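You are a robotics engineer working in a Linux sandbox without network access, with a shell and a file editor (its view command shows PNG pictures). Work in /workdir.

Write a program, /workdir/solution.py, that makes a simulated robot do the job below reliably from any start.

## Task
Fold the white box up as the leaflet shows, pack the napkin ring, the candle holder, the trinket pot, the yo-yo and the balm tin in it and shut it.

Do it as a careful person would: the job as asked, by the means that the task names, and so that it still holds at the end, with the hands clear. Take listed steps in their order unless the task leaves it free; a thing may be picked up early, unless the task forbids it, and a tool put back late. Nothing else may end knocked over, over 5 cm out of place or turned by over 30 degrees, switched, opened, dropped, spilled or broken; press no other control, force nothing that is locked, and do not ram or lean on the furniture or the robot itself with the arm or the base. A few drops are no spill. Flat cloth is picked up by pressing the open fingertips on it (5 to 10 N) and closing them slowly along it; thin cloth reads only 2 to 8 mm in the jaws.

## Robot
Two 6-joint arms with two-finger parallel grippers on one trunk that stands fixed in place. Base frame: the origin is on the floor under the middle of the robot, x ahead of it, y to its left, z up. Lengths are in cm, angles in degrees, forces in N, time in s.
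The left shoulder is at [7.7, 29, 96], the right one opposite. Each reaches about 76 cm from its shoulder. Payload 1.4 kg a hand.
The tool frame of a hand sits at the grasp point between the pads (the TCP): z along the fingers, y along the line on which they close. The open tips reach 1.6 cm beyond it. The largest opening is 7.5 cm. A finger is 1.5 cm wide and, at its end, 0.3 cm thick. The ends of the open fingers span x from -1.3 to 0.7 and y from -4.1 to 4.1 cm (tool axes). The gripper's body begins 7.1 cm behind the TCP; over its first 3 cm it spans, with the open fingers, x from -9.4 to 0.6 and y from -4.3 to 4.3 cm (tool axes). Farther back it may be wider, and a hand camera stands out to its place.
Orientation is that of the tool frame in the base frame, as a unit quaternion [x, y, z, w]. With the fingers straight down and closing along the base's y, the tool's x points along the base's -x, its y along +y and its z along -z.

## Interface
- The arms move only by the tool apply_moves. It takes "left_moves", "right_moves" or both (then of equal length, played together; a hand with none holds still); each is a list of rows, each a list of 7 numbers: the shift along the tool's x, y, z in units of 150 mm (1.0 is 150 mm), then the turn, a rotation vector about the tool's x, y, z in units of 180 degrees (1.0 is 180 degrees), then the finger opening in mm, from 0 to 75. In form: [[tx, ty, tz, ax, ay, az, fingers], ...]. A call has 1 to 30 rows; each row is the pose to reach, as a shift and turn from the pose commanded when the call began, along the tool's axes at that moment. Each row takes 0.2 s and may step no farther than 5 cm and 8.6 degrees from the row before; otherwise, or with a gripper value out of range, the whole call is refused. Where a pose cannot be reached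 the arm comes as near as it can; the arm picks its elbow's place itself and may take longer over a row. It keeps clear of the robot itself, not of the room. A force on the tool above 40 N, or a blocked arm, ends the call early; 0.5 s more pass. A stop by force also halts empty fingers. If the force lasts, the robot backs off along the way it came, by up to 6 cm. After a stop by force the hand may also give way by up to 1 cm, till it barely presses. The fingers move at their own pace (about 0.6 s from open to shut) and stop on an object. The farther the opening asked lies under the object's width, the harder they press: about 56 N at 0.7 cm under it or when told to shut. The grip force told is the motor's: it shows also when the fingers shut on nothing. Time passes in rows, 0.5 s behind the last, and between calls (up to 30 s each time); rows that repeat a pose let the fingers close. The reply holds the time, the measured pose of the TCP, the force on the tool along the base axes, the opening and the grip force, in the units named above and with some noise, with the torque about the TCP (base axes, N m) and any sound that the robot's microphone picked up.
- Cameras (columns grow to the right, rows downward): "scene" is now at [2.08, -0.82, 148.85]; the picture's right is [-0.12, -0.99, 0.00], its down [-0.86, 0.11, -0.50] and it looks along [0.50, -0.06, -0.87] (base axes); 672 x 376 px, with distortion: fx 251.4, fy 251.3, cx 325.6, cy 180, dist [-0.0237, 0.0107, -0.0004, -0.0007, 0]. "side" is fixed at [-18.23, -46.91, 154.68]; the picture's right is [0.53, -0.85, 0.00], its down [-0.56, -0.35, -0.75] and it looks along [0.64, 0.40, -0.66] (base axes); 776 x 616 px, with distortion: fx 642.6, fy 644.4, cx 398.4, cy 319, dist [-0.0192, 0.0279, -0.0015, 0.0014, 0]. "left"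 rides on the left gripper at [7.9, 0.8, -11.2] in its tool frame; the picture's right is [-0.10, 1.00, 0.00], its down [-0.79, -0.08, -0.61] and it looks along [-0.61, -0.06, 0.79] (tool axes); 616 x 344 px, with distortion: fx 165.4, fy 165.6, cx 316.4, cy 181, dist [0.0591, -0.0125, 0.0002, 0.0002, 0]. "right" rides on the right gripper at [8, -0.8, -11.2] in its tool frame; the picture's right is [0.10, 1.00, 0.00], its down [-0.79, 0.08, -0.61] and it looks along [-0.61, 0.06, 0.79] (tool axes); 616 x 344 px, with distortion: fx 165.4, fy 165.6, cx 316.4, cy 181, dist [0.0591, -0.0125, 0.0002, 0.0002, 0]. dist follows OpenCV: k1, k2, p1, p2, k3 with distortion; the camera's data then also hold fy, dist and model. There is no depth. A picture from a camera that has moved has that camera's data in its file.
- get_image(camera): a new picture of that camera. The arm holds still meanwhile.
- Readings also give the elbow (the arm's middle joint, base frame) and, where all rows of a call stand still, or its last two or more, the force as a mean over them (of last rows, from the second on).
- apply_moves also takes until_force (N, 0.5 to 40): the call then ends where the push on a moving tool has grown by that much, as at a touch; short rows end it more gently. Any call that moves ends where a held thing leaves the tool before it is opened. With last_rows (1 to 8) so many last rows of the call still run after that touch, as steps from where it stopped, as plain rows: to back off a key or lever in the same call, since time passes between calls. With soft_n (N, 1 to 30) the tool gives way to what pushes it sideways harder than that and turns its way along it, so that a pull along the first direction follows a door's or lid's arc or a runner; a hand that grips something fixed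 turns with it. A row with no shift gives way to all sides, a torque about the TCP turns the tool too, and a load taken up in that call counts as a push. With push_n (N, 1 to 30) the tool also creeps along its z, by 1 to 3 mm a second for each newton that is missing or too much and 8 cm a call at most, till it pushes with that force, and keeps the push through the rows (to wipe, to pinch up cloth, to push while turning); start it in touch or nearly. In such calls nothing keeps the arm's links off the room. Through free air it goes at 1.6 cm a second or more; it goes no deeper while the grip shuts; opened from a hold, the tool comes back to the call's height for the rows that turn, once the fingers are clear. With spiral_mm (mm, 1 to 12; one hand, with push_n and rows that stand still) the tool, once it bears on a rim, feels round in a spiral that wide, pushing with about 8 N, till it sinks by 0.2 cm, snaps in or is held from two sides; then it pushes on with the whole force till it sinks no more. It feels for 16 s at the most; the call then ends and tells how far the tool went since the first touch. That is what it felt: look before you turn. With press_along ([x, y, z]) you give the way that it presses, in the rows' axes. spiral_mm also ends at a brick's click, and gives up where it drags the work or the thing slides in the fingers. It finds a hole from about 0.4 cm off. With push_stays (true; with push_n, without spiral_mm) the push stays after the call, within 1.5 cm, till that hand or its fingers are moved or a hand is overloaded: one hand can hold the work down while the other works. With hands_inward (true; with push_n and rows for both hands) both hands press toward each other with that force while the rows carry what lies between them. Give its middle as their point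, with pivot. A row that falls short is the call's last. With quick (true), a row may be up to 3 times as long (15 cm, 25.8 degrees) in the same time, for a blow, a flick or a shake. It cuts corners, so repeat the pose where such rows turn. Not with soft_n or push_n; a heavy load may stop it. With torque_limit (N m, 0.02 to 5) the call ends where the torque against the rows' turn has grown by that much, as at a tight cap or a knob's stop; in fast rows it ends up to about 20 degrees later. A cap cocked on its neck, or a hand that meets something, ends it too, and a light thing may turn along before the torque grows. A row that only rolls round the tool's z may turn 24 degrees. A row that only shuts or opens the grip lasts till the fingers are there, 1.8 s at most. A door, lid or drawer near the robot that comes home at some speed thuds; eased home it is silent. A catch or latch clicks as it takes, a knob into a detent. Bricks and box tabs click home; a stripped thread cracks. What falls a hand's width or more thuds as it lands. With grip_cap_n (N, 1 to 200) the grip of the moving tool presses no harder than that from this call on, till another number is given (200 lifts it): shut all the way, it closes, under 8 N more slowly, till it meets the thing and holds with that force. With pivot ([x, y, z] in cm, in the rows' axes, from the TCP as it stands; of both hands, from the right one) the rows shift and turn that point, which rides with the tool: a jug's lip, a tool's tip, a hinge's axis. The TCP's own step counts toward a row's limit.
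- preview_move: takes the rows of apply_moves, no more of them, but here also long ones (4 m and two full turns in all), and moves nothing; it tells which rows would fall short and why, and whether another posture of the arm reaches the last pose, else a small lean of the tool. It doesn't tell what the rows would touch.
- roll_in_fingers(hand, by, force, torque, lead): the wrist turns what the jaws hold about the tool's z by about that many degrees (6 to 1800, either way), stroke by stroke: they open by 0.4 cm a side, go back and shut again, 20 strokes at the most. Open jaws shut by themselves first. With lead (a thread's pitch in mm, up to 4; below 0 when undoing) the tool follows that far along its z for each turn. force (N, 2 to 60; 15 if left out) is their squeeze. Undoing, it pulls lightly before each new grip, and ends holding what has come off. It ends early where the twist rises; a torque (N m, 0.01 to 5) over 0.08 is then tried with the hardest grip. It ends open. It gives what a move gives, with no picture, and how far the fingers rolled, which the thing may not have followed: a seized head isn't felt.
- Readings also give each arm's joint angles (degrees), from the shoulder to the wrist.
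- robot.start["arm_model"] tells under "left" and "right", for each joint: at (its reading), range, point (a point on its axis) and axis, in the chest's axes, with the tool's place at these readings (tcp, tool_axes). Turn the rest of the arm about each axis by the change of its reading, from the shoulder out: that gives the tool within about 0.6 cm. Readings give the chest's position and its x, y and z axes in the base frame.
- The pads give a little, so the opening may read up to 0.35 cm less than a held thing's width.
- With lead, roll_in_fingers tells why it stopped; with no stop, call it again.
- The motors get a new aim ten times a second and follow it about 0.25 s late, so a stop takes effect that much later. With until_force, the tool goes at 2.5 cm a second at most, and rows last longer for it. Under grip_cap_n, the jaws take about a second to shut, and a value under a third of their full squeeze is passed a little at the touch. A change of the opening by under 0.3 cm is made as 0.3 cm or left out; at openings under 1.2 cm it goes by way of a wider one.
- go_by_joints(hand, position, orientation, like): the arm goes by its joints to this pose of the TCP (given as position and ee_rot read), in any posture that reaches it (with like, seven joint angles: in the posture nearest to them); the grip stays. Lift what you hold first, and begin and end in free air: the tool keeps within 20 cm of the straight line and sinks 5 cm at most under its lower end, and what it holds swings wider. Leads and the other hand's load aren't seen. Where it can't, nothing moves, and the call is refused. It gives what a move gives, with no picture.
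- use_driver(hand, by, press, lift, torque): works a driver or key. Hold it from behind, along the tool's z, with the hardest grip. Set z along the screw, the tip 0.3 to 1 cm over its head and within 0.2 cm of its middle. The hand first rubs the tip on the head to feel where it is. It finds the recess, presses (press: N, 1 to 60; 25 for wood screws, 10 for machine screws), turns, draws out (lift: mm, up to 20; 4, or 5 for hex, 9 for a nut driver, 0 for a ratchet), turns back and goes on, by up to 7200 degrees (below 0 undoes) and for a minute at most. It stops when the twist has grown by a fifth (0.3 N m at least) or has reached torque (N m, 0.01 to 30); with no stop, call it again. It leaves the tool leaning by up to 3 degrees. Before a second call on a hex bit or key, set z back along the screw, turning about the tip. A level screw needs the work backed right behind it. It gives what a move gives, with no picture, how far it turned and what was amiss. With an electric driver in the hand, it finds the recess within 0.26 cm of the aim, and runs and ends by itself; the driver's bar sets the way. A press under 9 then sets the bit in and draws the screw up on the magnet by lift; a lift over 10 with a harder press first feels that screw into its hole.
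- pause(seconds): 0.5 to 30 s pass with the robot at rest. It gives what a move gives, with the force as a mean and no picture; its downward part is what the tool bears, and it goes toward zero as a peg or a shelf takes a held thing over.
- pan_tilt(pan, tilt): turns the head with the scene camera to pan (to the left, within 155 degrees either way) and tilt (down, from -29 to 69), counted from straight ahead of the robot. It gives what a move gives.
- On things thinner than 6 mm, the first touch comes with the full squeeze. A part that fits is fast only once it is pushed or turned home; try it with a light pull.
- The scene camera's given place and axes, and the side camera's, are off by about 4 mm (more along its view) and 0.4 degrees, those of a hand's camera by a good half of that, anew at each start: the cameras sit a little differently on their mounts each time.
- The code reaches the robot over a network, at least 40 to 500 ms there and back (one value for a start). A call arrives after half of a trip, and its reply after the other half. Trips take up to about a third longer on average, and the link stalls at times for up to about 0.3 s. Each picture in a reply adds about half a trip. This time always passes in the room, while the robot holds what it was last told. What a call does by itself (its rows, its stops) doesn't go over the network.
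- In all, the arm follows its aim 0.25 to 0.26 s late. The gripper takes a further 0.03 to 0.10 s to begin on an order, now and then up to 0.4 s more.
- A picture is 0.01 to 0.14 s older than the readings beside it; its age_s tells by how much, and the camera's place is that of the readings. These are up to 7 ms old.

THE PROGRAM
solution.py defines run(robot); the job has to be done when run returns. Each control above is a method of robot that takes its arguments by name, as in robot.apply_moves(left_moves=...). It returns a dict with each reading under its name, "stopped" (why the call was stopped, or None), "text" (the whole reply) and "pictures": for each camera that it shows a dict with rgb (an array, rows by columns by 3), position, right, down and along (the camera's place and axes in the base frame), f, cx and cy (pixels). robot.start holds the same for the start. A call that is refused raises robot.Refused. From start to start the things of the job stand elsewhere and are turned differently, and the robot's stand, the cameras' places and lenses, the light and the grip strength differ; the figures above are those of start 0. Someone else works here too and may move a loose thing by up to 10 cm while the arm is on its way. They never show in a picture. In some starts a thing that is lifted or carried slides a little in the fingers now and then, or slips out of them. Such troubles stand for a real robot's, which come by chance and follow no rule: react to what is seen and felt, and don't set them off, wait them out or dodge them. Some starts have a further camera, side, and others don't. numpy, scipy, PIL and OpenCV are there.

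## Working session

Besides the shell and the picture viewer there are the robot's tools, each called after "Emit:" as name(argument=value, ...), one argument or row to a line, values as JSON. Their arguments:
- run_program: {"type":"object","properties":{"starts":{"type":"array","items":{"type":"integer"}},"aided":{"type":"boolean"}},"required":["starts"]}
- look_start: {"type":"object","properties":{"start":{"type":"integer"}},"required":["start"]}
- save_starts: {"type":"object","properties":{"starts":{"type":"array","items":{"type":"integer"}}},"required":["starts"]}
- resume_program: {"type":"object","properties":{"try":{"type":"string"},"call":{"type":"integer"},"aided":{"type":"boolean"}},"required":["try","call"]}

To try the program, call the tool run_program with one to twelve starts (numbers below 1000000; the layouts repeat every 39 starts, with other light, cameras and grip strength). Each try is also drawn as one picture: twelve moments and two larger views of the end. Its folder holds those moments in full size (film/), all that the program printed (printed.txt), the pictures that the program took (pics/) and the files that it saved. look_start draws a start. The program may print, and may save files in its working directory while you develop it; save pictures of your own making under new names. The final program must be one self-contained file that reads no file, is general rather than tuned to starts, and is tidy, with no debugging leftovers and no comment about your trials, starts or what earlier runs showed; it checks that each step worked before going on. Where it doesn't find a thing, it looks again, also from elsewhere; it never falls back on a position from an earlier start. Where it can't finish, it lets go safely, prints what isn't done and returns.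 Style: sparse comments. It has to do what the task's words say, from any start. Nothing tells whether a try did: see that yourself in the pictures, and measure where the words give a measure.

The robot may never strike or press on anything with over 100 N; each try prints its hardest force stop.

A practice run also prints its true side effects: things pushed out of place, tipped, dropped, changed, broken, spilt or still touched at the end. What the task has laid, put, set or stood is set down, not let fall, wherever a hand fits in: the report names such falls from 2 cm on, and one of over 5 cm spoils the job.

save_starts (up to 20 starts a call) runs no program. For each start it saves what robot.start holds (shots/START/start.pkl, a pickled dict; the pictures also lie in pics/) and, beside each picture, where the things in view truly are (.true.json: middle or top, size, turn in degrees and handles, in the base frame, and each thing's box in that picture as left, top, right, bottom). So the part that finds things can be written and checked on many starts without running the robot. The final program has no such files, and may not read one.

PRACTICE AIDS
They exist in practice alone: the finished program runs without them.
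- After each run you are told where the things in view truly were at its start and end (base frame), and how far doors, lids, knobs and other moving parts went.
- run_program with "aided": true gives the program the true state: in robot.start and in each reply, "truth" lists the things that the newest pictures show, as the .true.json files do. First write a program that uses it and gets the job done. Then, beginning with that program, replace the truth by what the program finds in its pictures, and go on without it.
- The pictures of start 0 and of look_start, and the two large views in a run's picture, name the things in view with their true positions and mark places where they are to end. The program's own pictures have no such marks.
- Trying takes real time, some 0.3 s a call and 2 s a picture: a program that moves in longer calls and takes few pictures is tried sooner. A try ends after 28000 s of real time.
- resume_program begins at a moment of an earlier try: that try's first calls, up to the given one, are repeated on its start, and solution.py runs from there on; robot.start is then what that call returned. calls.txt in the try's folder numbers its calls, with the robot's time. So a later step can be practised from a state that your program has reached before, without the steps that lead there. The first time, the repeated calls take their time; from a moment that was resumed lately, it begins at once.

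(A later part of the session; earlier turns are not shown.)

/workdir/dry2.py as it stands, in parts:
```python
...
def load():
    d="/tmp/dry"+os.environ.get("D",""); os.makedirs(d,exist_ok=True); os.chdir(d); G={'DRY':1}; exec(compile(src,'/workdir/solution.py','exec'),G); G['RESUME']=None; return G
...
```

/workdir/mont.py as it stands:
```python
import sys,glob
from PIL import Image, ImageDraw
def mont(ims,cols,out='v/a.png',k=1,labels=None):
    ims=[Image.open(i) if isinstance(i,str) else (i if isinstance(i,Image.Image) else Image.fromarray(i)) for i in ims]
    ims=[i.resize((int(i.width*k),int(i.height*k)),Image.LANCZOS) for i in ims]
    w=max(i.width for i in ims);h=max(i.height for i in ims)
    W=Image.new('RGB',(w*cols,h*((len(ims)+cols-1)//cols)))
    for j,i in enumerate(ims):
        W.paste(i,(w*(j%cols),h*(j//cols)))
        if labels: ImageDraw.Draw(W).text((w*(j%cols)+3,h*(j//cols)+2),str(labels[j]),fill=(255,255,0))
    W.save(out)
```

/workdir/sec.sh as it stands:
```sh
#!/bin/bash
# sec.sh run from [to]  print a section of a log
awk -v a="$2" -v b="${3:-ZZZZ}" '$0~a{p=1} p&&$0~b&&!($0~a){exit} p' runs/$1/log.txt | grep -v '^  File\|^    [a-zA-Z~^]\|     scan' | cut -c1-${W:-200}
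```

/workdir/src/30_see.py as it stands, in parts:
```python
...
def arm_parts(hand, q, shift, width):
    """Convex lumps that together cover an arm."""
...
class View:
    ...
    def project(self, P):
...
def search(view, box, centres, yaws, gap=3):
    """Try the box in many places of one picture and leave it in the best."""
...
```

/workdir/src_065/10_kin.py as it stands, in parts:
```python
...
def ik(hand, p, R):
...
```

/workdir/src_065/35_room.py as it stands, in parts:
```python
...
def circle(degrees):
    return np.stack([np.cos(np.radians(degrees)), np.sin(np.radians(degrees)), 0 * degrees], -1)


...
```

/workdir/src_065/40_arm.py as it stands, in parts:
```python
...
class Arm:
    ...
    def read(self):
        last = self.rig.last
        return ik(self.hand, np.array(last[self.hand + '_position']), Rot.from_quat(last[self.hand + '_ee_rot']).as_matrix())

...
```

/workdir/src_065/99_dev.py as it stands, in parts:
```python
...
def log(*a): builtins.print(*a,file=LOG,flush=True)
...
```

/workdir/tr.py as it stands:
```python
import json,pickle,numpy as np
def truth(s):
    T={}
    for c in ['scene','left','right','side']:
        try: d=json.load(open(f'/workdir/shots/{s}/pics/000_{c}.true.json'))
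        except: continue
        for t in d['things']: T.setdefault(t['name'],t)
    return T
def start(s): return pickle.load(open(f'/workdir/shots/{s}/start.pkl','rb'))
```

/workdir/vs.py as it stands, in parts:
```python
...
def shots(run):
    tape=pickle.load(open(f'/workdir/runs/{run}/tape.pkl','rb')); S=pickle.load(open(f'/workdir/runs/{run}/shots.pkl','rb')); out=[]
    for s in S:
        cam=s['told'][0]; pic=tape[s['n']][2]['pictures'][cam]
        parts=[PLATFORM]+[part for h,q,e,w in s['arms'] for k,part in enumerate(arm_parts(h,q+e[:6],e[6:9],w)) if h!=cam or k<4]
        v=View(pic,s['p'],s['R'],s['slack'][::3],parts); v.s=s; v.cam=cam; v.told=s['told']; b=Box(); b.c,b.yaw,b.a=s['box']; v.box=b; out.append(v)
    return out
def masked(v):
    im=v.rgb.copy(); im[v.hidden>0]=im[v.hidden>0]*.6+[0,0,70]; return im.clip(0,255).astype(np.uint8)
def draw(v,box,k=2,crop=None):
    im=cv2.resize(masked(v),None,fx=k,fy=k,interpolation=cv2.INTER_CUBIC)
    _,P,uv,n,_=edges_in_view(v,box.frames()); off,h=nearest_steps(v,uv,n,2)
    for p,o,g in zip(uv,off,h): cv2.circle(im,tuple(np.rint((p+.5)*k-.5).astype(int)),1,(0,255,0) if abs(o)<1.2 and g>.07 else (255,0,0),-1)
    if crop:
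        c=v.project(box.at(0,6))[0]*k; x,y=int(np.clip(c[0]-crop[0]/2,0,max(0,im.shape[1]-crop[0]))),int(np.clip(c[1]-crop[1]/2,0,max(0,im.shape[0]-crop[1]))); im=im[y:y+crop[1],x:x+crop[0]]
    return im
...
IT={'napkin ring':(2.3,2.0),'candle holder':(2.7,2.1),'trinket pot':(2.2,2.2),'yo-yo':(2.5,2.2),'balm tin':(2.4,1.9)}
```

```bash
cd /workdir && cat > t6.py <<'E'
import re,glob
for f in sorted(glob.glob('runs/06[56]_*/log.txt')):
    L=open(f).read()
    for m in re.finditer(r'== sweep (wing .).*?\n(.*?)(?=\n== )',L,re.S):
        rows=re.findall(r'(\d+) est (\d+) f ([\d.]+) wing . ([\d.]+) \| l \[\s*(\S+)\s+(\S+)\s+(\S+)\s*\].*?F\[(.*?)\]',m.group(2))
        end=re.findall(r'\| wing . (\d+) \(([\d.]+)\)',m.group(2))
        print(f[5:16],m.group(1),*[f"{a}:{e}/{float(t):.0f} F{float(F.split(',')[2]):.0f}" for a,e,_,t,x,y,z,F in rows if int(a)>145][:5],'->',end[-1] if end else '')
E
python3 t6.py
```

```text
065_start0/ wing L 155:152/157 F4 168:166/172 F7 174:169/172 F25 174:167/172 F26 174:166/172 F28 -> ('101', '101.2')
065_start0/ wing R 147:150/153 F1 160:162/165 F3 173:171/172 F14 -> ('93', '92.9')
065_start21 wing L 146:144/143 F3 159:155/155 F6 172:168/169 F4 174:171/172 F5 174:170/172 F4 -> ('100', '100.6')
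065_start21 wing R 155:155/160 F1 168:167/172 F4 174:169/172 F9 174:169/172 F15 174:168/172 F16 -> ('100', '101.2')
065_start28 wing L 148:150/153 F5 161:162/166 F7 174:171/172 F27 -> ('93', '93.5')
065_start28 wing R 155:156/158 F2 168:169/172 F6 174:172/172 F13 -> ('95', '95.2')
065_start35 wing L 148:145/146 F4 161:159/160 F6 174:171/172 F7 174:171/172 F9 174:171/172 F13 -> ('101', '101.3')
065_start35 wing R 146:154/156 F2 159:167/170 F5 172:173/172 F13 -> ('93', '93.7')
065_start4/ wing L 151:148/149 F6 164:164/165 F7 174:173/172 F26 -> ('91', '91.9')
065_start4/ wing R 153:152/155 F2 166:165/169 F2 174:171/172 F10 -> ('93', '93.7')
066_start1/ wing L 158:155/160 F6 171:168/172 F19 174:170/172 F26 174:169/172 F28 174:167/172 F29 -> ('101', '102.0')
066_start1/ wing R 152:156/163 F0 165:166/171 F4 174:170/172 F14 174:170/172 F17 174:169/172 F18 -> ('101', '102.4')
066_start2/ wing L 150:148/154 F4 163:162/167 F5 174:171/172 F27 174:169/172 F28 174:171/172 F28 -> ('101', '101.5')
066_start2/ wing R 149:152/152 F1 162:165/166 F3 174:173/172 F11 -> ('93', '93.7')
066_start3/ wing L 149:148/150 F6 162:161/164 F5 174:173/172 F25 -> ('91', '91.8')
066_start3/ wing R 148:149/152 F1 161:164/169 F2 174:172/172 F13 -> ('93', '93.0')
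066_start44 wing L 148:147/149 F4 161:161/163 F6 174:171/172 F17 174:171/172 F19 174:170/172 F23 -> ('102', '102.6')
066_start44 wing R 149:154/156 F1 162:167/170 F2 174:173/172 F10 -> ('96', '96.1')
066_start6/ wing L 157:156/161 F5 170:170/172 F18 174:172/172 F25 -> ('94', '94.4')
066_start6/ wing R 148:152/152 F1 161:163/164 F1 174:171/172 F10 -> ('93', '93.3')
066_start7/ wing L 151:151/155 F5 164:163/168 F4 174:169/172 F27 174:168/172 F29 174:168/172 F28 -> ('102', '102.2')
066_start7/ wing R 155:157/160 F2 168:165/167 F6 174:171/172 F10 174:170/172 F13 174:170/172 F15 -> ('102', '102.4')
066_start75 wing L 148:145/146 F4 161:158/160 F6 174:171/172 F20 -> ('90', '90.2')
066_start75 wing R 150:156/159 F2 163:166/169 F3 174:172/172 F14 -> ('94', '94.3')
066_start9/ wing L 149:148/152 F5 162:163/167 F6 174:171/172 F28 -> ('92', '92.4')
066_start9/ wing R 149:150/152 F2 162:163/166 F3 174:172/172 F12 -> ('93', '92.4')
```

```bash
cd /workdir && grep -B9 -A3 -m2 '!! stopped.*force' runs/066_start2/log.txt | cut -c1-200; echo ======; grep -B7 '!! stopped.*force\|springs back' runs/066_start1/log.txt | cut -c1-180
```

```text
     scan side L 86 support 55
     scan side R 88 support 38
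   #359 look s r 0.99/156 moved 0.04 [39.03 18.28] 0.1 err [-0.57 -0.42] -0.9 | side L 86 (86.0) | side R 87 (86.5)
== ease side L #359 t=600 real=621
== front #359 t=600 real=621
  poor look ('right',) 0.47 37 [0.21 0.1  1.72]
     scan front -2 support 30
     scan inner 22 support 77
   #362 look s r 0.82/196 moved 0.15 [39.12 18.21] 0.3 err [-0.48 -0.49] -0.7 | front -1 (0.7) | inner 21 (18.2)
  !! stopped in row 5 (right hand): the force on the tool passed its limit at 57 N (the readings are from after the stop); the commanded pose is now the measured one
  FAILED Blocked('stopped in row 5 (right hand): the force on the tool passed its limit at 57 N (the readings are from after the stop); the commanded pose is now the measured one')
     scan front -4 support 19
     scan inner 18 support 38
--
     scan side R 88 support 42
   #384 look s r 0.98/150 moved 0.17 [39.   18.26] 0.1 err [-0.6  -0.44] -0.9 | side L 87 (86.0) | side R 87 (86.5)
== ease side R #384 t=642 real=669
== ease side L #384 t=642 real=669
== front #384 t=642 real=669
  poor look ('right',) 0.5 38 [0.19 0.09 1.64]
     scan front -2 support 30
     scan inner 22 support 77
   #387 look s r 0.84/203 moved 0.12 [39.08 18.24] 0.2 err [-0.52 -0.36] -0.8 | front -1 (0.6) | inner 21 (18.2)
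  !! stopped in row 5 (right hand): the force on the tool passed its limit at 60 N (the readings are from after the stop); the commanded pose is now the measured one
  FAILED Blocked('stopped in row 5 (right hand): the force on the tool passed its limit at 60 N (the readings are from after the stop); the commanded pose is now the measured one')
     scan front -4 support 19
     scan inner 18 support 38
======
     30 side R 34.1 | l [9.76 0.07 1.34] e[-0.01  0.07 -0.27] F[-0.7, -0.6, 20.7] w4.65 10.2 
     44 side R 48.3 | l [9.28 0.2  1.82] e[-0.11  0.2  -0.31] F[-4.6, 0.9, 21.7] w4.65 9.7 
     scan side R 18 support 47
   #167 look l 0.99/77 moved 0.16 [38.65 17.66] 1.7 err [-0.75  0.76] 0.7 | side R 17 (17.8)
== pry side L #167 t=283 real=291
     scan side L 26 support 31
   #170 look l 0.99/69 moved 0.79 [38.2  17.62] 3.1 err [-1.2   0.72] 2.1 | side L 25 (0.2)
  !! stopped in row 5 (left hand): the force on the tool passed its limit at 40 N (the readings are from after the stop); the commanded pose is now the measured one
--
== sweep side L #217 t=372 real=350
  poor look ('left',) 0.98 39 [0.06 0.16 0.59]
     scan side L 0 support 70
   #220 look s l 0.99/109 moved 0.17 [38.99 18.04] 1.6 err [-0.81  0.94] 1.6 | side L 1 (0.1)
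== pry side L #223 t=382 real=360
     scan side L 26 support 32
   #225 look l 0.99/70 moved 0.63 [38.62 17.93] 2.5 err [-1.28  0.83] 2.5 | side L 25 (0.1)
  !! stopped in row 5 (left hand): the force on the tool passed its limit at 40 N (the readings are from after the stop); the commanded pose is now the measured one
  FAILED Blocked('stopped in row 5 (left hand): the force on the tool passed its limit at 40 N (the readings are from after the stop); the commanded pose is now the measured one')
     scan side L -4 support 56
   #237 look s 1.00/231 moved 1.12 [39.38 18.43] 1.7 err [-0.82  1.03] 1.7 | side L -2 (0.0)
== pry side L #237 t=409 real=382
     scan side L 26 support 32
   #239 look l 0.97/70 moved 0.68 [39.02 18.16] 2.6 err [-1.18  0.76] 2.6 | side L 25 (0.0)
  !! stopped in row 6 (left hand): the force on the tool passed its limit at 40 N (the readings are from after the stop); the commanded pose is now the measured one
--
== steady right 4 -2 #383 t=662 real=622
   #385 look r 0.71/117 moved 0.21 [38.86 18.16] -0.8 err [-0.84  1.16] 1.2
     holds | r [ 3.6  -2.34 -0.1 ] e[-0.4  -0.34 -0.85] F[-4.6, -8.7, 28.8] w0.0 46.5 
== sweep side L #388 t=673 real=630
  poor look ('left',) 0.98 39 [0.05 0.17 0.6 ]
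     scan side L 0 support 70
   #391 look s l 0.99/101 moved 0.17 [38.92 18.04] -1.0 err [-0.88  0.94] 1.0 | side L 1 (0.1)
  FAILED Failed('the side L springs back')
--
  poor look ('left',) 0.97 38 [0.06 0.16 0.62]
     scan side L 2 support 70
   #533 look s l 0.99/102 moved 0.11 [38.77 18.19] -0.0 err [-0.83  0.99] 1.0 | side L 1 (0.1)
== pry side L #536 t=922 real=888
     scan side L 26 support 31
   #538 look l 0.99/70 moved 0.63 [38.42 18.03] 0.9 err [-1.28  0.73] 1.9 | side L 25 (0.1)
     shut side L 0.1 | l [-10.71   0.27  -0.06] e[-0.58  0.27 -0.2 ] F[-1.2, -3.7, 23.6] w4.27 12.6 
  !! stopped in row 9 (left hand): the force on the tool passed its limit at 40 N (the readings are from after the stop); the commanded pose is now the measured one
```

```bash
cd /workdir && cat > t3.py <<'E'
from vs import *
ims=[]
V=[v for v in shots('066_start1') if v.s['n']==170]+[v for v in shots('066_start2') if v.s['n']==361]
for v in V:
    b=copy.deepcopy(v.box); print(v.cam,b.c,b.yaw,{k:round(a) for k,a in b.a.items() if abs(a)>1})
    ims.append(draw(v,b,2))
cv2.imwrite('v/a.png',np.vstack(ims)[...,::-1])
E
python3 t3.py; grep -n 'sight\|misfit' runs/066_start1/log.txt | cut -c1-150 | tail -24
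```

```text
left [38.65 17.66 74.  ] 1.709507386851935 {'inner': 20, 'side R': 17}
right [39.03 18.28 74.  ] 0.10343336254859316 {'inner': 18, 'side L': 86, 'front ear L': 85, 'back ear L': 83, 'side R': 87, 'front ear R': 87, 'back ear R': 88}
29:  sight right 0.99 189 [0.1  0.05 0.05 0.14 0.21 0.08]
30:     misfit before [-1.46  0.89 -5.13 -0.05  0.28 -0.53] rms 0.77
76:  sight scene 1.0 303 [0.31 0.46 0.31 0.29 0.25 0.14]
77:     misfit before [ 0.09 -0.03  0.6   0.1   0.47 -0.1 ] rms 0.72
80:  sight right 1.0 235 [0.06 0.07 0.08 0.13 0.12 0.08]
81:     misfit before [-0.23 -1.4  -1.74  0.62 -0.49  0.43] rms 0.73
83:  sight right 1.0 257 [0.07 0.04 0.06 0.12 0.14 0.08]
84:     misfit before [-0.45  0.23 -0.22 -1.17  0.5   0.1 ] rms 0.71
86:  sight right 1.0 245 [0.07 0.04 0.11 0.14 0.16 0.06]
87:     misfit before [-0.19 -0.26  0.7  -0.62 -0.95 -0.65] rms 0.7
89:  sight right 0.99 192 [0.09 0.05 0.04 0.11 0.2  0.08]
90:     misfit before [-0.87  1.15 -2.8  -0.04 -0.04 -0.81] rms 0.7
93:  sight left 0.99 229 [0.11 0.12 0.06 0.17 0.19 0.05]
94:     misfit before [ 0.07 -0.1   0.72  1.16 -0.75 -0.58] rms 0.69
96:  sight left 0.99 177 [0.12 0.06 0.07 0.12 0.24 0.08]
97:     misfit before [ 3.14 -0.57 -1.6  -1.86 -1.04 -2.18] rms 0.75
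99:  sight left 0.99 169 [0.12 0.05 0.05 0.12 0.23 0.1 ]
100:     misfit before [-0.31  1.88 -0.89 -0.87  0.53  3.34] rms 0.8
102:  sight left 0.99 164 [0.15 0.14 0.1  0.17 0.31 0.18]
103:     misfit before [-1.16 -0.63  0.37 -1.59  0.54 -0.85] rms 0.79
105:  sight left 0.98 194 [0.08 0.04 0.07 0.1  0.17 0.1 ]
106:     misfit before [-0.03 -1.78  0.48  0.21 -0.97  1.03] rms 0.79
108:  sight left 0.98 124 [0.18 0.09 0.09 0.18 0.37 0.14]
109:     misfit before [ 1.57  0.59  0.2   2.99 -1.18  0.01] rms 0.81
```

View /workdir/v/a.png

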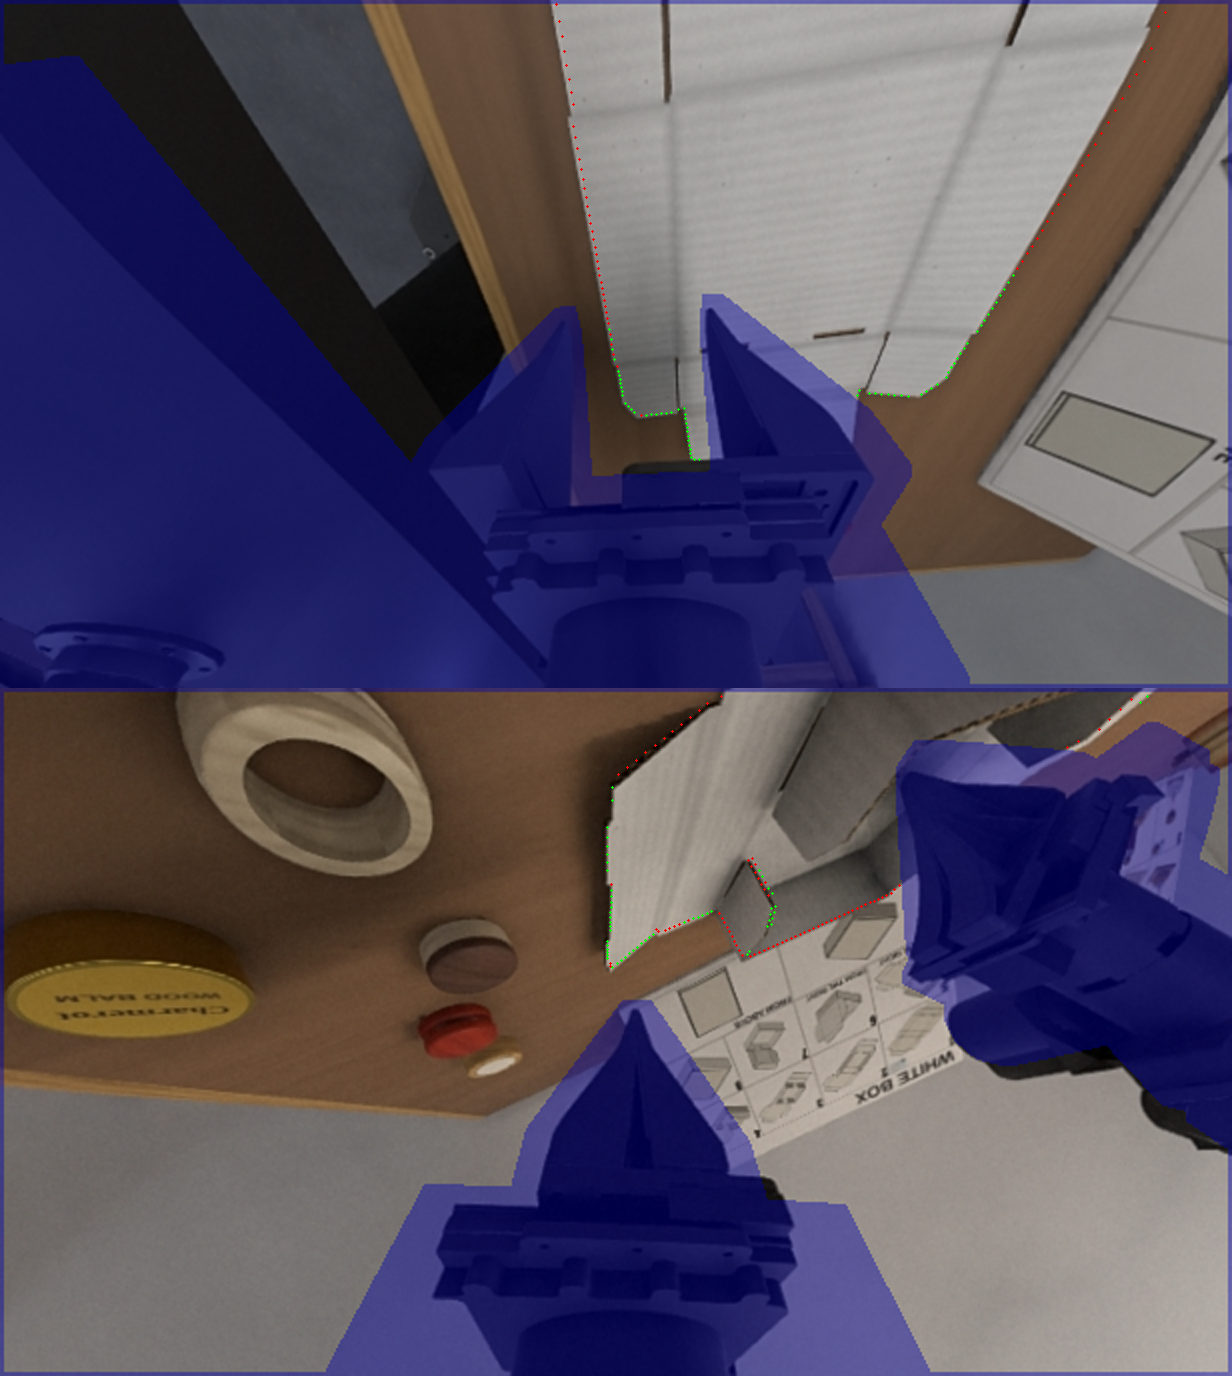

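```bash
cd /workdir && cat > t6.py <<'E'
import re,glob,collections
out=collections.defaultdict(list)
for f in sorted(glob.glob('runs/06[56]_*/log.txt')):
    L=open(f).read()
    for m in re.finditer(r'== pry (\w+(?: [LR])?) .*?\n(.*?)(?=\n== )',L,re.S):
        n=m.group(1); s=''
        for line in m.group(2).split('\n'):
            a=re.search(r'\| %s (-?\d+) \((-?[\d.]+)\)'%n,line)
            if a: s+=f' [{a.group(1)}/{float(a.group(2)):.0f}]'
            a=re.match(r'\s+(shut|15|30|44) %s (\S+) .* w([\d.]+)'%n,line)
            if a: last=a
            if a and (a.group(1)=='44' or float(a.group(3))<3.1+.8*(n[0] in 'si')): s+=f' {a.group(1)}:{float(a.group(2)):.0f},w{float(a.group(3)):.1f}'
            if '!!' in line: s+=' STOP'
        out[n].append(f[7:16].replace('start','').strip('/l')+s)
for n in out:
    print(n); print('\n'.join('   '+s for s in out[n]))
E
python3 t6.py | cut -c1-130
```

```text
inner
   5_0 [3/0] 44:47,w4.5 [18/19]
   5_21 [0/-0] 44:46,w4.5 [17/18]
   5_28 [-0/-0] 44:47,w4.5 [19/19]
   5_35 [2/-0] 44:45,w4.5 [17/18]
   5_4 [0/-0] 44:45,w4.5 [16/17] 44:64,w4.3 [29/30]
   5_5 [4/0] 44:45,w4.5 [19/19]
   6_1 [4/-0] 44:47,w4.5 [20/20]
   6_2 [-0/-0] 44:46,w4.5 [18/18]
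   6_3 [2/-0] 44:47,w4.5 [17/19]
   6_44 [4/-0] 44:47,w4.5 [18/19]
   6_6 [1/0] 44:46,w4.5 [17/18]
   6_7 [2/-0] 44:45,w4.6 [17/18]
   6_75 [2/0] 44:46,w4.5 [19/19]
   6_9 [0/-0] 44:46,w4.5 [17/18]
side R
   5_0 [-3/0] 44:48,w4.7 [17/17]
   5_21 [-2/0] 44:47,w4.7 [14/17] 44:67,w4.5 [30/31]
   5_28 [-1/0] 44:48,w4.7 [15/18] 44:67,w4.5 [30/32]
   5_35 [-2/0] 44:48,w4.7 [13/16] 44:65,w4.5 [29/30]
   5_4 [0/0] 44:48,w4.6 [15/17] 44:67,w4.5 [30/31]
   5_5 [-3/0] 44:48,w4.7 [17/17]
   6_1 [-2/0] 44:48,w4.7 [17/18]
   6_2 [-2/0] 44:48,w4.6 [15/17] 44:62,w4.6 [27/28]
   6_3 [-3/0] 44:47,w4.7 [14/17] 44:66,w4.5 [29/31]
   6_44 [-3/0] 30:6,w3.3 [6/6] 44:55,w4.6 [23/23]
   6_6 [-3/0] 44:48,w4.7 [18/19]
   6_7 [-4/0] 44:48,w4.6 [19/20]
   6_75 [-3/0] 44:48,w4.6 [18/19]
   6_9 [-3/0] 44:48,w4.7 [15/17] 44:66,w4.5 [28/31]
side L
   5_0 [-4/0] 44:47,w4.6 [25/19]
   5_21 [-3/0] 44:47,w4.7 [17/16]
   5_28 [-2/1] 44:48,w4.6 [22/20]
   5_35 [-3/0] 44:47,w4.7 [17/16]
   5_4 [-3/0] 44:47,w4.7 [20/17]
   5_5 [22/0]
   5_5 [20/0]
   5_5 [22/0]
   5_5 [20/0]
   5_5 [20/0]
   6_1 [25/0] STOP [-1/0]
   6_1 [25/0] 15:0,w3.1 [23/0]
   6_1 [25/0] STOP [-2/0]
   6_1 [25/0] STOP [-1/0]
   6_1 [23/0] 15:0,w2.4 [23/0]
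   6_1 [25/0] 15:0,w2.7 [23/0]
   6_1 [25/0] 15:0,w2.0 [23/0]
   6_1 [25/0] 15:0,w1.9 [23/0]
   6_1 [23/0] 15:0,w2.5 [23/0]
   6_1 [25/0] 15:0,w2.5 [23/0]
   6_1 [23/0] 15:0,w2.1 [23/0]
   6_1 [25/0] STOP [-2/0]
   6_1 [-4/0] 30:2,w1.5 [23/2]
   6_1 [23/3] 30:2,w2.1 [21/3]
   6_1 [23/3] 44:47,w4.4 [23/17]
   6_2 [-2/0] 44:48,w4.6 [18/19]
   6_3 [-3/0] 44:47,w4.6 [24/19]
   6_44 [-4/0] 30:6,w2.2 [20/6]
   6_44 [20/6] 44:53,w4.6 [25/20]
   6_6 [-4/0] 44:9,w0.0 [15/9] 44:56,w4.7 [27/24]
   6_7 [26/1] 44:48,w4.7 [26/18]
   6_75 [-3/0] 44:48,w4.6 [20/17]
   6_9 [-3/0] 44:47,w4.7 [22/19]
flap
   5_0 [-4/0] 44:48,w3.9 [16/19] 44:68,w3.7 [30/32]
   5_21 [-3/0] 44:48,w3.9 [17/20]
   5_28 [-4/0] 44:47,w3.9 [15/20] 44:70,w3.7 [31/32]
   5_35 [-4/0] 44:48,w3.9 [16/20]
   5_4 [-3/0] 44:48,w3.9 [17/20]
   6_1 [-3/0] 44:48,w3.8 [16/20]
   6_2 [-4/0] 44:48,w3.9 [17/20]
   6_3 [-3/0] 15:4,w2.7 [-1/4] 44:50,w3.9 [17/20]
   6_44 [-4/0] 30:4,w1.4 [-1/5] 44:56,w3.9 [22/25]
   6_6 [-4/0] 44:48,w3.9 [16/20]
   6_7 [-4/0] 44:48,w3.9 [17/20]
   6_75 [-4/0] 44:48,w3.9 [15/19] 44:69,w3.6 [31/33]
   6_9 [-3/0] 30:7,w2.1 [2/7] 44:47,w3.8 [16/19] 44:71,w3.4 [32/34]
wing R
   5_0 [-4/0] 44:48,w3.8 [9/17] 44:66,w3.8 [29/32]
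   5_21 [-1/0] 30:12,w2.5 [8/12] 44:60,w3.8 [23/26]
   5_28 [-3/0] 30:9,w0.9 STOP [-1/9]
   5_28 [-1/9] 44:57,w3.9 [22/26]
   5_35 [-3/0] 44:47,w3.9 [14/20] 44:69,w3.7 [31/33]
   5_4 [1/0] 30:7,w3.0 [5/8] 44:56,w3.9 [21/24]
   6_1 [-4/0] 30:10,w1.6 [1/10] 44:59,w3.9 [23/26]
   6_2 [-3/0] 44:48,w3.9 [15/20] 44:69,w3.7 [31/34]
   6_3 [-3/0] 44:48,w3.9 [13/20] 44:69,w3.7 [30/33]
   6_44 [-4/0] 44:48,w3.9 [13/20] 44:69,w3.7 [31/34]
   6_6 [1/0] 44:48,w4.0 [17/19]
   6_7 [-4/0] 30:10,w2.6 [-0/10] 44:59,w3.9 [23/26]
   6_75 [-4/0] 30:10,w2.2 [1/10] 44:58,w3.9 [21/25]
   6_9 [-4/0] 44:48,w3.9 [13/19] 44:69,w3.7 [31/33]
wing L
   5_0 [-2/0] 30:11,w2.9 [5/11] 44:58,w3.9 [26/26]
   5_21 [-4/0] 30:5,w2.2 [-1/6] 44:55,w3.9 [21/24]
   5_28 [-3/0] 44:48,w3.9 [13/20] 44:70,w3.6 [31/33]
   5_35 [-3/0] 15:0,w1.9 [-4/0] 44:47,w3.9 [14/19] 44:68,w3.6 [29/32]
   5_4 [-3/0] 30:3,w1.8 [-3/3] 44:49,w3.9 [15/20] 44:70,w3.5 [32/34]
   6_1 [-2/1] 30:4,w0.0 [2/4] 30:6,w1.9 [2/6] 44:13,w2.1 [9/13] 44:62,w3.7 [28/29]
   6_2 [0/0] 44:48,w3.9 [16/20] 44:72,w3.3 [33/35]
   6_3 [-3/0] STOP 30:3,w0.0 [-3/3] 44:48,w3.8 [15/20] 44:70,w3.6 [32/33]
   6_44 [-2/0] 44:47,w3.9 [17/20]
   6_6 [-3/0] 44:12,w0.0 [7/12] 44:62,w3.8 [27/28]
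   6_7 [0/0] 30:9,w2.5 [6/9] 44:58,w3.9 [26/26]
   6_75 [0/0] 44:47,w3.8 [13/19] 44:68,w3.6 [30/32]
   6_9 [-3/0] 44:48,w3.7 [13/19] 44:70,w3.5 [31/33]
```

```bash
cd /workdir && cat > t7.py <<'E'
from vs import *
S=pickle.load(open('runs/066_start2/shots.pkl','rb')); s=[s for s in S if s['n']==362][0]
tape=pickle.load(open('runs/066_start2/tape.pkl','rb'))
T=s['T']; print({n:T[n]['centre'] for n in IT})
e=s['arms'][1][2]
for n in (363,364,365):
    r=tape[n][2]; print(n,tape[n][0],r['stopped'] and r['stopped'][:40],r['right_position'],r['right_wrist_force'],r['right_torque'])
    q=ik('right',np.array(r['right_position']),Rot.from_quat(r['right_ee_rot']).as_matrix())
    P=arm_parts('right',q+e[:6],e[6:9],0)
    for k in range(6): print('  ',k,P[k][P[k][:,2].argmin()], {n[:4]:round(np.maximum(np.hypot(*(P[k]-T[n]['centre']).T[:2])-IT[n][0],P[k][:,2]-74-IT[n][1]).min(),1) for n in IT})
    if r['stopped']: break
E
python3 t7.py
```

```text
{'napkin ring': [31.1, -7.7, 75.0], 'candle holder': [57.5, -11.9, 75.0], 'trinket pot': [40.5, -7.6, 75.1], 'yo-yo': [48.7, -11.6, 75.1], 'balm tin': [35.6, -16.8, 74.9]}
363 apply_moves None [36.0, -1.47, 77.9] [-1.8, -0.6, 4.0] [-0.09, 0.05, -0.01]
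   0 [36.12 -2.16 75.17] {'napk': np.float64(2.1), 'cand': np.float64(15.9), 'trin': np.float64(2.7), 'yo-y': np.float64(8.3), 'balm': np.float64(7.6)}
   1 [36.12 -2.46 75.  ] {'napk': np.float64(1.2), 'cand': np.float64(15.6), 'trin': np.float64(2.1), 'yo-y': np.float64(7.6), 'balm': np.float64(5.5)}
   2 [30.56 -9.49 78.68] {'napk': np.float64(2.7), 'cand': np.float64(16.4), 'trin': np.float64(5.3), 'yo-y': np.float64(8.1), 'balm': np.float64(5.0)}
   3 [30.34 -8.89 83.15] {'napk': np.float64(7.2), 'cand': np.float64(19.4), 'trin': np.float64(7.2), 'yo-y': np.float64(11.4), 'balm': np.float64(7.3)}
   4 [21.33 -6.   76.55] {'napk': np.float64(4.7), 'cand': np.float64(31.0), 'trin': np.float64(14.2), 'yo-y': np.float64(22.5), 'balm': np.float64(12.6)}
   5 [22.11 -6.54 79.55] {'napk': np.float64(5.4), 'cand': np.float64(27.2), 'trin': np.float64(10.7), 'yo-y': np.float64(18.6), 'balm': np.float64(9.7)}
364 apply_moves stopped in row 5 (right hand): the force [36.03, -0.67, 76.94] [-0.3, 1.0, 3.2] [-0.06, 0.04, -0.07]
   0 [36.19 -1.46 74.21] {'napk': np.float64(2.1), 'cand': np.float64(16.2), 'trin': np.float64(2.7), 'yo-y': np.float64(8.4), 'balm': np.float64(7.9)}
   1 [36.19 -1.77 74.05] {'napk': np.float64(1.0), 'cand': np.float64(15.7), 'trin': np.float64(1.9), 'yo-y': np.float64(7.2), 'balm': np.float64(6.0)}
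   2 [30.53 -8.62 77.9 ] {'napk': np.float64(1.9), 'cand': np.float64(16.5), 'trin': np.float64(5.0), 'yo-y': np.float64(7.9), 'balm': np.float64(4.8)}
   3 [30.29 -7.88 82.35] {'napk': np.float64(6.3), 'cand': np.float64(19.6), 'trin': np.float64(7.0), 'yo-y': np.float64(11.1), 'balm': np.float64(6.7)}
   4 [21.35 -5.08 75.61] {'napk': np.float64(4.9), 'cand': np.float64(31.2), 'trin': np.float64(14.3), 'yo-y': np.float64(22.7), 'balm': np.float64(13.2)}
   5 [22.1  -5.55 78.63] {'napk': np.float64(5.5), 'cand': np.float64(27.4), 'trin': np.float64(10.7), 'yo-y': np.float64(18.9), 'balm': np.float64(9.9)}
```

```bash
cd /workdir && W=170 ./sec.sh 066_start12 '== drag' | head -70
```

```text
== drag 39.0 18.0 #83 t=145 real=141
   #87 look l 0.96/135 moved 0.26 [33.16 34.37] 33.7 err [-0.64  0.67] 0.7
  !! stopped in row 6 (left hand): the force on the tool passed its limit at 40 N (the readings are from after the stop); the commanded pose is now the measured one
  FAILED Blocked('stopped in row 6 (left hand): the force on the tool passed its limit at 40 N (the readings are from after the stop); the commanded pose is now the measu
   #99 look s 1.00/208 moved 0.86 [33.45 33.61] 33.5 err [-0.45  0.51] 0.5
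   #100 scene balm tin [55.82 -8.34 74.  ] 0.83 err [0.62 0.46] in box [ -4.96 -46.74   0.7 ] tilt 0
   #100 scene yo-yo [36.5  -9.76 74.  ] 0.94 err [0.2  0.34] in box [-21.52 -37.54   0.9 ] tilt 0
   #100 scene candle holder [ 53.5 -17.5  74. ] 0.65 err [0.6 0.3] in box [-11.79 -53.04   0.8 ] tilt 0
   #100 scene napkin ring [46.16 -9.74 74.  ] 0.64 err [0.16 0.46] in box [-13.43 -42.9    0.8 ] tilt 0
   #100 scene trinket pot [28.42 -8.24 74.  ] 0.84 err [0.02 0.26] in box [-27.27 -31.89   0.9 ] tilt 0
== drag 39.0 18.0 #100 t=169 real=163
   #102 look l 0.94/131 moved 0.23 [33.33 33.75] 33.7 err [-0.57  0.65] 0.7
  !! stopped in row 6 (left hand): the force on the tool passed its limit at 40 N (the readings are from after the stop); the commanded pose is now the measured one
  FAILED Blocked('stopped in row 6 (left hand): the force on the tool passed its limit at 40 N (the readings are from after the stop); the commanded pose is now the measu
   #114 look s 1.00/209 moved 0.89 [33.67 33.  ] 33.5 err [-0.43  0.5 ] 0.5
   #115 scene balm tin [55.82 -8.34 74.  ] 0.82 err [0.62 0.46] in box [ -4.8  -46.13   0.7 ] tilt 0
   #115 scene yo-yo [36.5  -9.84 74.  ] 0.93 err [0.2  0.26] in box [-21.36 -36.93   0.9 ] tilt 0
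   #115 scene candle holder [ 53.5  -17.42  74.  ] 0.66 err [0.6  0.38] in box [-11.63 -52.42   0.8 ] tilt 0
   #115 scene napkin ring [46.08 -9.66 74.  ] 0.64 err [0.08 0.54] in box [-13.28 -42.29   0.8 ] tilt 0
   #115 scene trinket pot [28.42 -8.24 74.  ] 0.85 err [0.02 0.26] in box [-27.11 -31.28   0.9 ] tilt 0
== drag 39.0 18.0 #115 t=190 real=183
   #117 look l 0.93/130 moved 0.21 [33.57 33.14] 33.6 err [-0.53  0.64] 0.6
     stroke [ 0.67 -6.97] | l [-4.32  9.95  0.17] e[-0.7  -0.7  -0.13] F[0.0, -0.2, 1.9] w0.0 0.0 
   #124 look s l 0.91/263 moved 2.20 [34.94 27.13] 35.6 err [-0.36  0.53] 0.6
     after | l [-1.65 15.88 -0.02] e[-0.08  0.09 -0.32] F[1.0, 3.3, 18.6] w0.0 0.1 
     stroke [ 0.3  -6.99] | l [-5.5   9.83  0.07] e[ 0.14  0.06 -0.23] F[-0.7, 8.5, 15.9] w0.0 0.0 
   #128 look s l 0.86/252 moved 1.43 [35.94 21.27] 38.5 err [-0.26  0.47] 0.5
     after | l [-1.92 15.46  0.12] e[ 0.2   0.17 -0.18] F[1.8, -0.1, -0.5] w0.0 0.1 
  !! stopped in row 13 (left hand): the force on the tool passed its limit at 44 N (the readings are from after the stop); the commanded pose is now the measured one
  FAILED Blocked('stopped in row 13 (left hand): the force on the tool passed its limit at 44 N (the readings are from after the stop); the commanded pose is now the meas
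   #137 look s 1.00/230 moved 2.91 [36.3  18.72] 39.9 err [-0.2   0.52] 0.9
   #138 scene balm tin [55.82 -8.34 74.  ] 0.82 err [0.62 0.46] in box [ -2.46 -32.75   0.7 ] tilt 0
   #138 scene yo-yo [36.5  -9.84 74.  ] 0.93 err [0.2  0.26] in box [-17.97 -21.87   0.9 ] tilt 0
   #138 scene candle holder [ 53.42 -17.42  74.  ] 0.64 err [0.52 0.38] in box [ -9.91 -38.3    0.8 ] tilt 0
   #138 scene napkin ring [46.08 -9.66 74.  ] 0.67 err [0.08 0.54] in box [-10.49 -28.05   0.8 ] tilt 0
   #138 scene trinket pot [28.42 -8.32 74.  ] 0.81 err [0.02 0.18] in box [-23.1  -15.65   0.9 ] tilt 0
== pick yo-yo right 33 22 #138 t=223 real=220
   #141 right yo-yo [36.3  -9.96 74.  ] 0.80 err [0.   0.14] in box [-17.97 -21.87   0.9 ] tilt 0
     gripped | r [-18.6  -22.13   0.98] e[-0.21 -0.11 -0.12] F[0.5, 0.5, 1.4] w4.91 13.7 
== shift yo-yo to [ 37.  -12.5] #144 t=236 real=229
     carry | r [-18.59 -23.47   4.37] e[ 0.34 -0.26  0.07] F[1.8, 2.0, -3.5] w4.91 14.2 
     carry | r [-19.45 -24.52   4.3 ] e[ 0.03 -0.11 -0.  ] F[3.1, 2.0, -3.6] w4.91 13.8 
     carry | r [-19.72 -24.37   2.1 ] e[-0.25  0.04 -0.1 ] F[0.4, -0.7, 3.2] w4.91 13.7 
   #148 down yo-yo [ 37.  -12.5  74. ] 0.00 err [-0.1  0.4] in box [-19.11 -24.55   1.  ] tilt 0
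== drag 39.0 18.0 #151 t=246 real=236
   #155 look l 0.80/139 moved 0.11 [36.26 18.67] 40.0 err [-0.24  0.47] 1.0
     stroke [-1.24 -6.89] | l [-5.79 12.85  0.04] e[ 0.17  0.36 -0.26] F[2.5, 4.7, 8.9] w0.0 0.0 
   #162 look s l 0.88/279 moved 2.62 [35.81 14.23] 43.8 err [-0.39  0.43] 0.8
     after | l [-1.42 16.51 -0.08] e[ 0.1   0.41 -0.38] F[-0.9, -4.7, 23.8] w0.0 0.0 
     stroke [-0.91 -3.11] | l [-4.39 14.86  0.05] e[ 0.11  0.12 -0.25] F[1.1, 4.2, 7.6] w0.0 0.1 
   #166 look s l 0.88/283 moved 1.54 [35.34 12.47] 45.9 err [-0.26  0.37] 0.9
     after | l [-2.07 16.09  0.  ] e[ 0.19  0.2  -0.3 ] F[-2.7, -4.3, 21.9] w0.0 0.1 
== steady right 6.5 -12.2 #166 t=267 real=257
   #168 look r 0.99/134 moved 0.36 [35.22 12.73] 45.6 err [-0.38  0.63] 0.6
     holds | r [  6.22 -12.26   0.37] e[-0.28 -0.06 -0.33] F[-6.9, -5.7, 11.3] w0.0 40.4 
     stroke [3.39 5.1 ] | l [ 3.49 17.48  0.02] e[-0.59  0.46 -0.28] F[-2.6, -8.7, 15.4] w0.0 0.0 
  poor look ('scene', 'left') 0.53 144 [0.   0.   0.04]
  find 0.99 [35.71 13.31 74.  ] 43.0
   #175 look s l 0.85/235 moved 0.12 [35.66 13.28] 43.3 err [-0.24  0.48] 1.3
     after | l [ 1.86 17.35  0.06] e[-0.21 -0.15 -0.24] F[0.1, -0.7, 3.3] w0.0 0.0 
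     stroke [4.33 4.43] | l [ 8.   17.85 -0.06] e[-0.34  0.22 -0.36] F[-4.3, -8.8, 20.6] w0.0 0.0 
  poor look ('scene', 'left') 0.23 72 [0.01 0.01 0.13]
  find 0.99 [35.9  13.92 74.  ] 41.0
   #179 look s l 0.88/280 moved 0.09 [35.85 13.92] 41.1 err [-0.25  0.52] 1.1
     after | l [ 6.6  17.66  0.03] e[-0.17 -0.12 -0.27] F[2.5, -0.7, 5.2] w0.0 0.1 
   #184 look l 0.76/116 moved 0.15 [35.84 13.77] 41.1 err [-0.26  0.37] 1.1
     stroke [4.2  4.64] | l [ 5.93 18.3  -0.07] e[-0.23  0.19 -0.37] F[-4.9, -10.4, 24.2] w0.0 0.1 
  poor look ('scene', 'left') 0.29 88 [0.01 0.   0.11]
  find 0.99 [36.12 14.46 74.  ] 38.9
   #191 look s l 0.88/281 moved 0.12 [36.06 14.47] 39.2 err [-0.24  0.57] 1.2
```

```bash
cd /workdir && grep -v 'sight\|misfit' runs/066_start54/log.txt | cut -c1-150 | sed -n '12,32p'; cat > t3.py <<'E'
from vs import *
V=shots('066_start54'); k=[i for i,v in enumerate(V) if v.cam=='right'][5]; print(k)
ims=[]
for v in V[k-1:k+3]:
    im=masked(v); T=v.s['T']['candle holder']['centre']; uv=v.project(np.array(T)+Z)[0]; cv2.circle(im,tuple(uv.astype(int)),14,(0,255,0),1); ims.append(im)
mont(ims,2)
E
python3 t3.py
```

```text
   #30 look s 1.00/258 moved 0.03 [37.15 22.14] 0.9 err [-0.25 -0.96] -2.1
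   #34 scene balm tin [ 33.42 -19.66  74.  ] 0.84 err [-1.48 -0.96] in box [ -4.68 -41.61   0.8 ] tilt 0
   #34 scene yo-yo [31.16 -2.74 74.  ] 0.85 err [-1.14 -0.74] in box [ -6.41 -24.8    1.  ] tilt 0
   #34 scene candle holder [ 19.5 -24.5  74. ] 0.37 err [-1.2 -0.1] in box [-19.16 -46.56   0.9 ] tilt 0
   #34 scene napkin ring [20.26 -7.42 74.  ] 0.74 err [-1.34 -0.32] in box [-17.36 -29.33   0.9 ] tilt 0
   #34 scene trinket pot [49.24 -8.5  74.  ] 0.76 err [-1.56 -1.4 ] in box [ 11.8  -30.86   1.  ] tilt 0
   #36 right candle holder [65.  -0.5 74. ] 0.25 err [44.3 23.9] in box [-19.16 -46.56   0.9 ] tilt 0
   #38 right candle holder [65.   0.5 74. ] 0.35 err [44.3 24.9] in box [-19.16 -46.56   0.9 ] tilt 0
   #40 right candle holder [66.  -0.5 74. ] 0.26 err [45.3 23.9] in box [-19.16 -46.56   0.9 ] tilt 0
  FAILED Failed('I cannot find the candle holder')
   #46 look s 1.00/300 moved 0.03 [37.16 22.23] 1.0 err [-0.24 -0.87] -2.0
   #47 scene balm tin [ 33.5  -19.58  74.  ] 0.86 err [-1.4  -0.88] in box [ -4.68 -41.61   0.8 ] tilt 0
   #47 scene yo-yo [31.24 -2.74 74.  ] 0.86 err [-1.06 -0.74] in box [ -6.41 -24.8    1.  ] tilt 0
   #47 scene candle holder [ 19.5 -25.   74. ] 0.36 err [-1.2 -0.6] in box [-19.16 -46.56   0.9 ] tilt 0
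   #47 scene napkin ring [20.26 -7.42 74.  ] 0.70 err [-1.34 -0.32] in box [-17.36 -29.33   0.9 ] tilt 0
   #47 scene trinket pot [49.24 -8.42 74.  ] 0.79 err [-1.56 -1.32] in box [ 11.8  -30.86   1.  ] tilt 0
   #49 right candle holder [65.  -0.5 74. ] 0.27 err [44.3 23.9] in box [-19.16 -46.56   0.9 ] tilt 0
   #51 right candle holder [64.5  0.5 74. ] 0.30 err [43.8 24.9] in box [-19.16 -46.56   0.9 ] tilt 0
   #53 right candle holder [66.  -0.5 74. ] 0.25 err [45.3 23.9] in box [-19.16 -46.56   0.9 ] tilt 0
  FAILED Failed('I cannot find the candle holder')
   #59 look s 1.00/300 moved 0.01 [37.16 22.23] 1.0 err [-0.24 -0.87] -2.0
20
```

View /workdir/v/a.png

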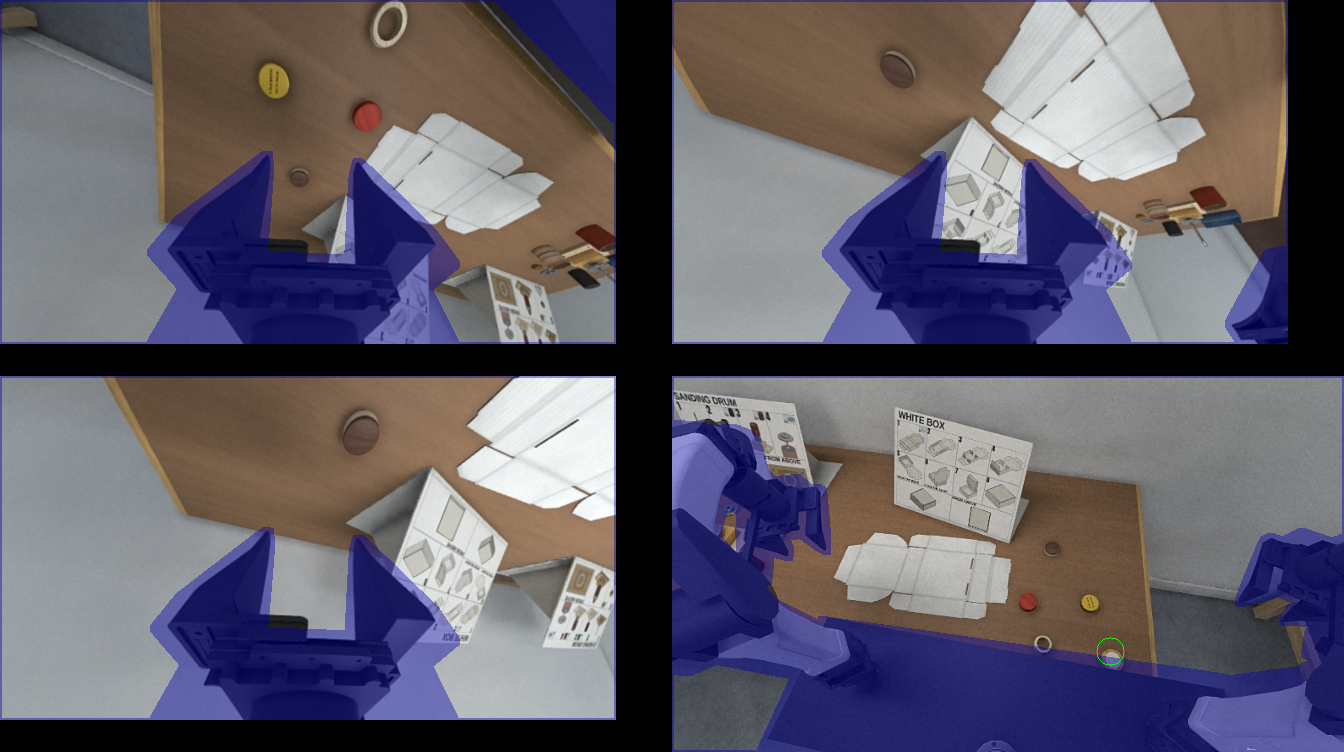

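```bash
cd /workdir && W=170 ./sec.sh 066_start12 '== drag' | grep -v 'poor look\|  find\|after' | tail -n +52 | head -40 | cut -c1-120; cat > t3.py <<'E'
from vs import *
V=[v for v in shots('066_start12')]
ims=[]
for n,c in ((87,'left'),(99,'scene'),(178,'scene'),(179,'left')):
    v=min([v for v in V if v.cam==c],key=lambda v:abs(v.s['n']-n)); ims.append(v.rgb.astype(np.uint8))
mont(ims,2)
E
python3 t3.py
```

```text
   #191 look s l 0.88/281 moved 0.12 [36.06 14.47] 39.2 err [-0.24  0.57] 1.2
   #196 look l 0.80/121 moved 0.19 [36.06 14.29] 39.1 err [-0.24  0.29] 1.1
     stroke [4.37 4.49] | l [ 5.62 18.19 -0.01] e[-0.62  0.13 -0.31] F[-2.0, -9.5, 13.8] w0.0 0.1 
   #203 look s l 0.89/286 moved 0.13 [36.27 14.93] 37.5 err [-0.23  0.53] 0.5
   #208 look l 0.78/116 moved 0.16 [36.27 14.8 ] 37.4 err [-0.23  0.4 ] 0.4
     stroke [4.5  4.35] | l [ 6.22 18.11 -0.1 ] e[ 0.03  0.12 -0.4 ] F[-1.1, -7.2, 22.9] w0.0 0.3 
   #215 look s l 0.93/298 moved 0.15 [36.53 15.63] 34.9 err [-0.27  0.53] 0.9
   #220 look l 0.87/129 moved 0.15 [36.57 15.5 ] 34.8 err [-0.23  0.4 ] 0.8
     stroke [4.71 4.14] | l [ 5.88 18.02 -0.07] e[-0.32  0.05 -0.37] F[-1.1, -7.2, 19.7] w0.0 0.1 
   #227 look s l 0.63/206 moved 3.50 [36.84 16.15] 32.5 err [-0.26  0.55] 0.5
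   #232 look l 0.95/145 moved 0.13 [36.89 16.09] 32.7 err [-0.21  0.49] 0.7
     stroke [4.86 3.96] | l [ 5.7  17.94 -0.06] e[-0.44  0.02 -0.36] F[-0.8, -8.6, 18.0] w0.0 0.1 
   #239 look s l 0.80/263 moved 3.60 [37.11 16.65] 30.5 err [-0.19  0.55] 0.5
   #244 look l 0.99/156 moved 0.10 [37.13 16.56] 30.5 err [-0.17  0.46] 0.5
     stroke [4.99 3.78] | l [ 5.53 17.76 -0.07] e[-0.59 -0.09 -0.37] F[-1.1, -8.2, 17.0] w0.0 0.4 
   #251 look s l 0.87/278 moved 3.41 [37.4  17.15] 28.4 err [-0.2   0.55] 0.4
   #256 look l 0.99/157 moved 0.14 [37.44 17.05] 28.3 err [-0.16  0.45] 0.3
     stroke [5.14 3.6 ] | l [ 5.55 17.86 -0.11] e[-0.54 -0.07 -0.41] F[-4.3, -8.1, 16.1] w0.01 0.2 
   #263 look s l 0.99/320 moved 0.13 [37.63 17.56] 26.9 err [-0.27  0.56] 0.9
   #268 look l 0.99/156 moved 0.18 [37.68 17.46] 26.6 err [-0.22  0.46] 0.6
     stroke [5.23 3.44] | l [ 5.4  17.63 -0.09] e[-0.64 -0.21 -0.39] F[-4.5, -8.2, 17.1] w0.01 0.1 
   #275 look s l 0.81/258 moved 3.31 [38.01 18.03] 24.4 err [-0.19  0.53] 0.4
  FAILED Failed('the box does not follow the finger')
END real 418 cpu 24
```

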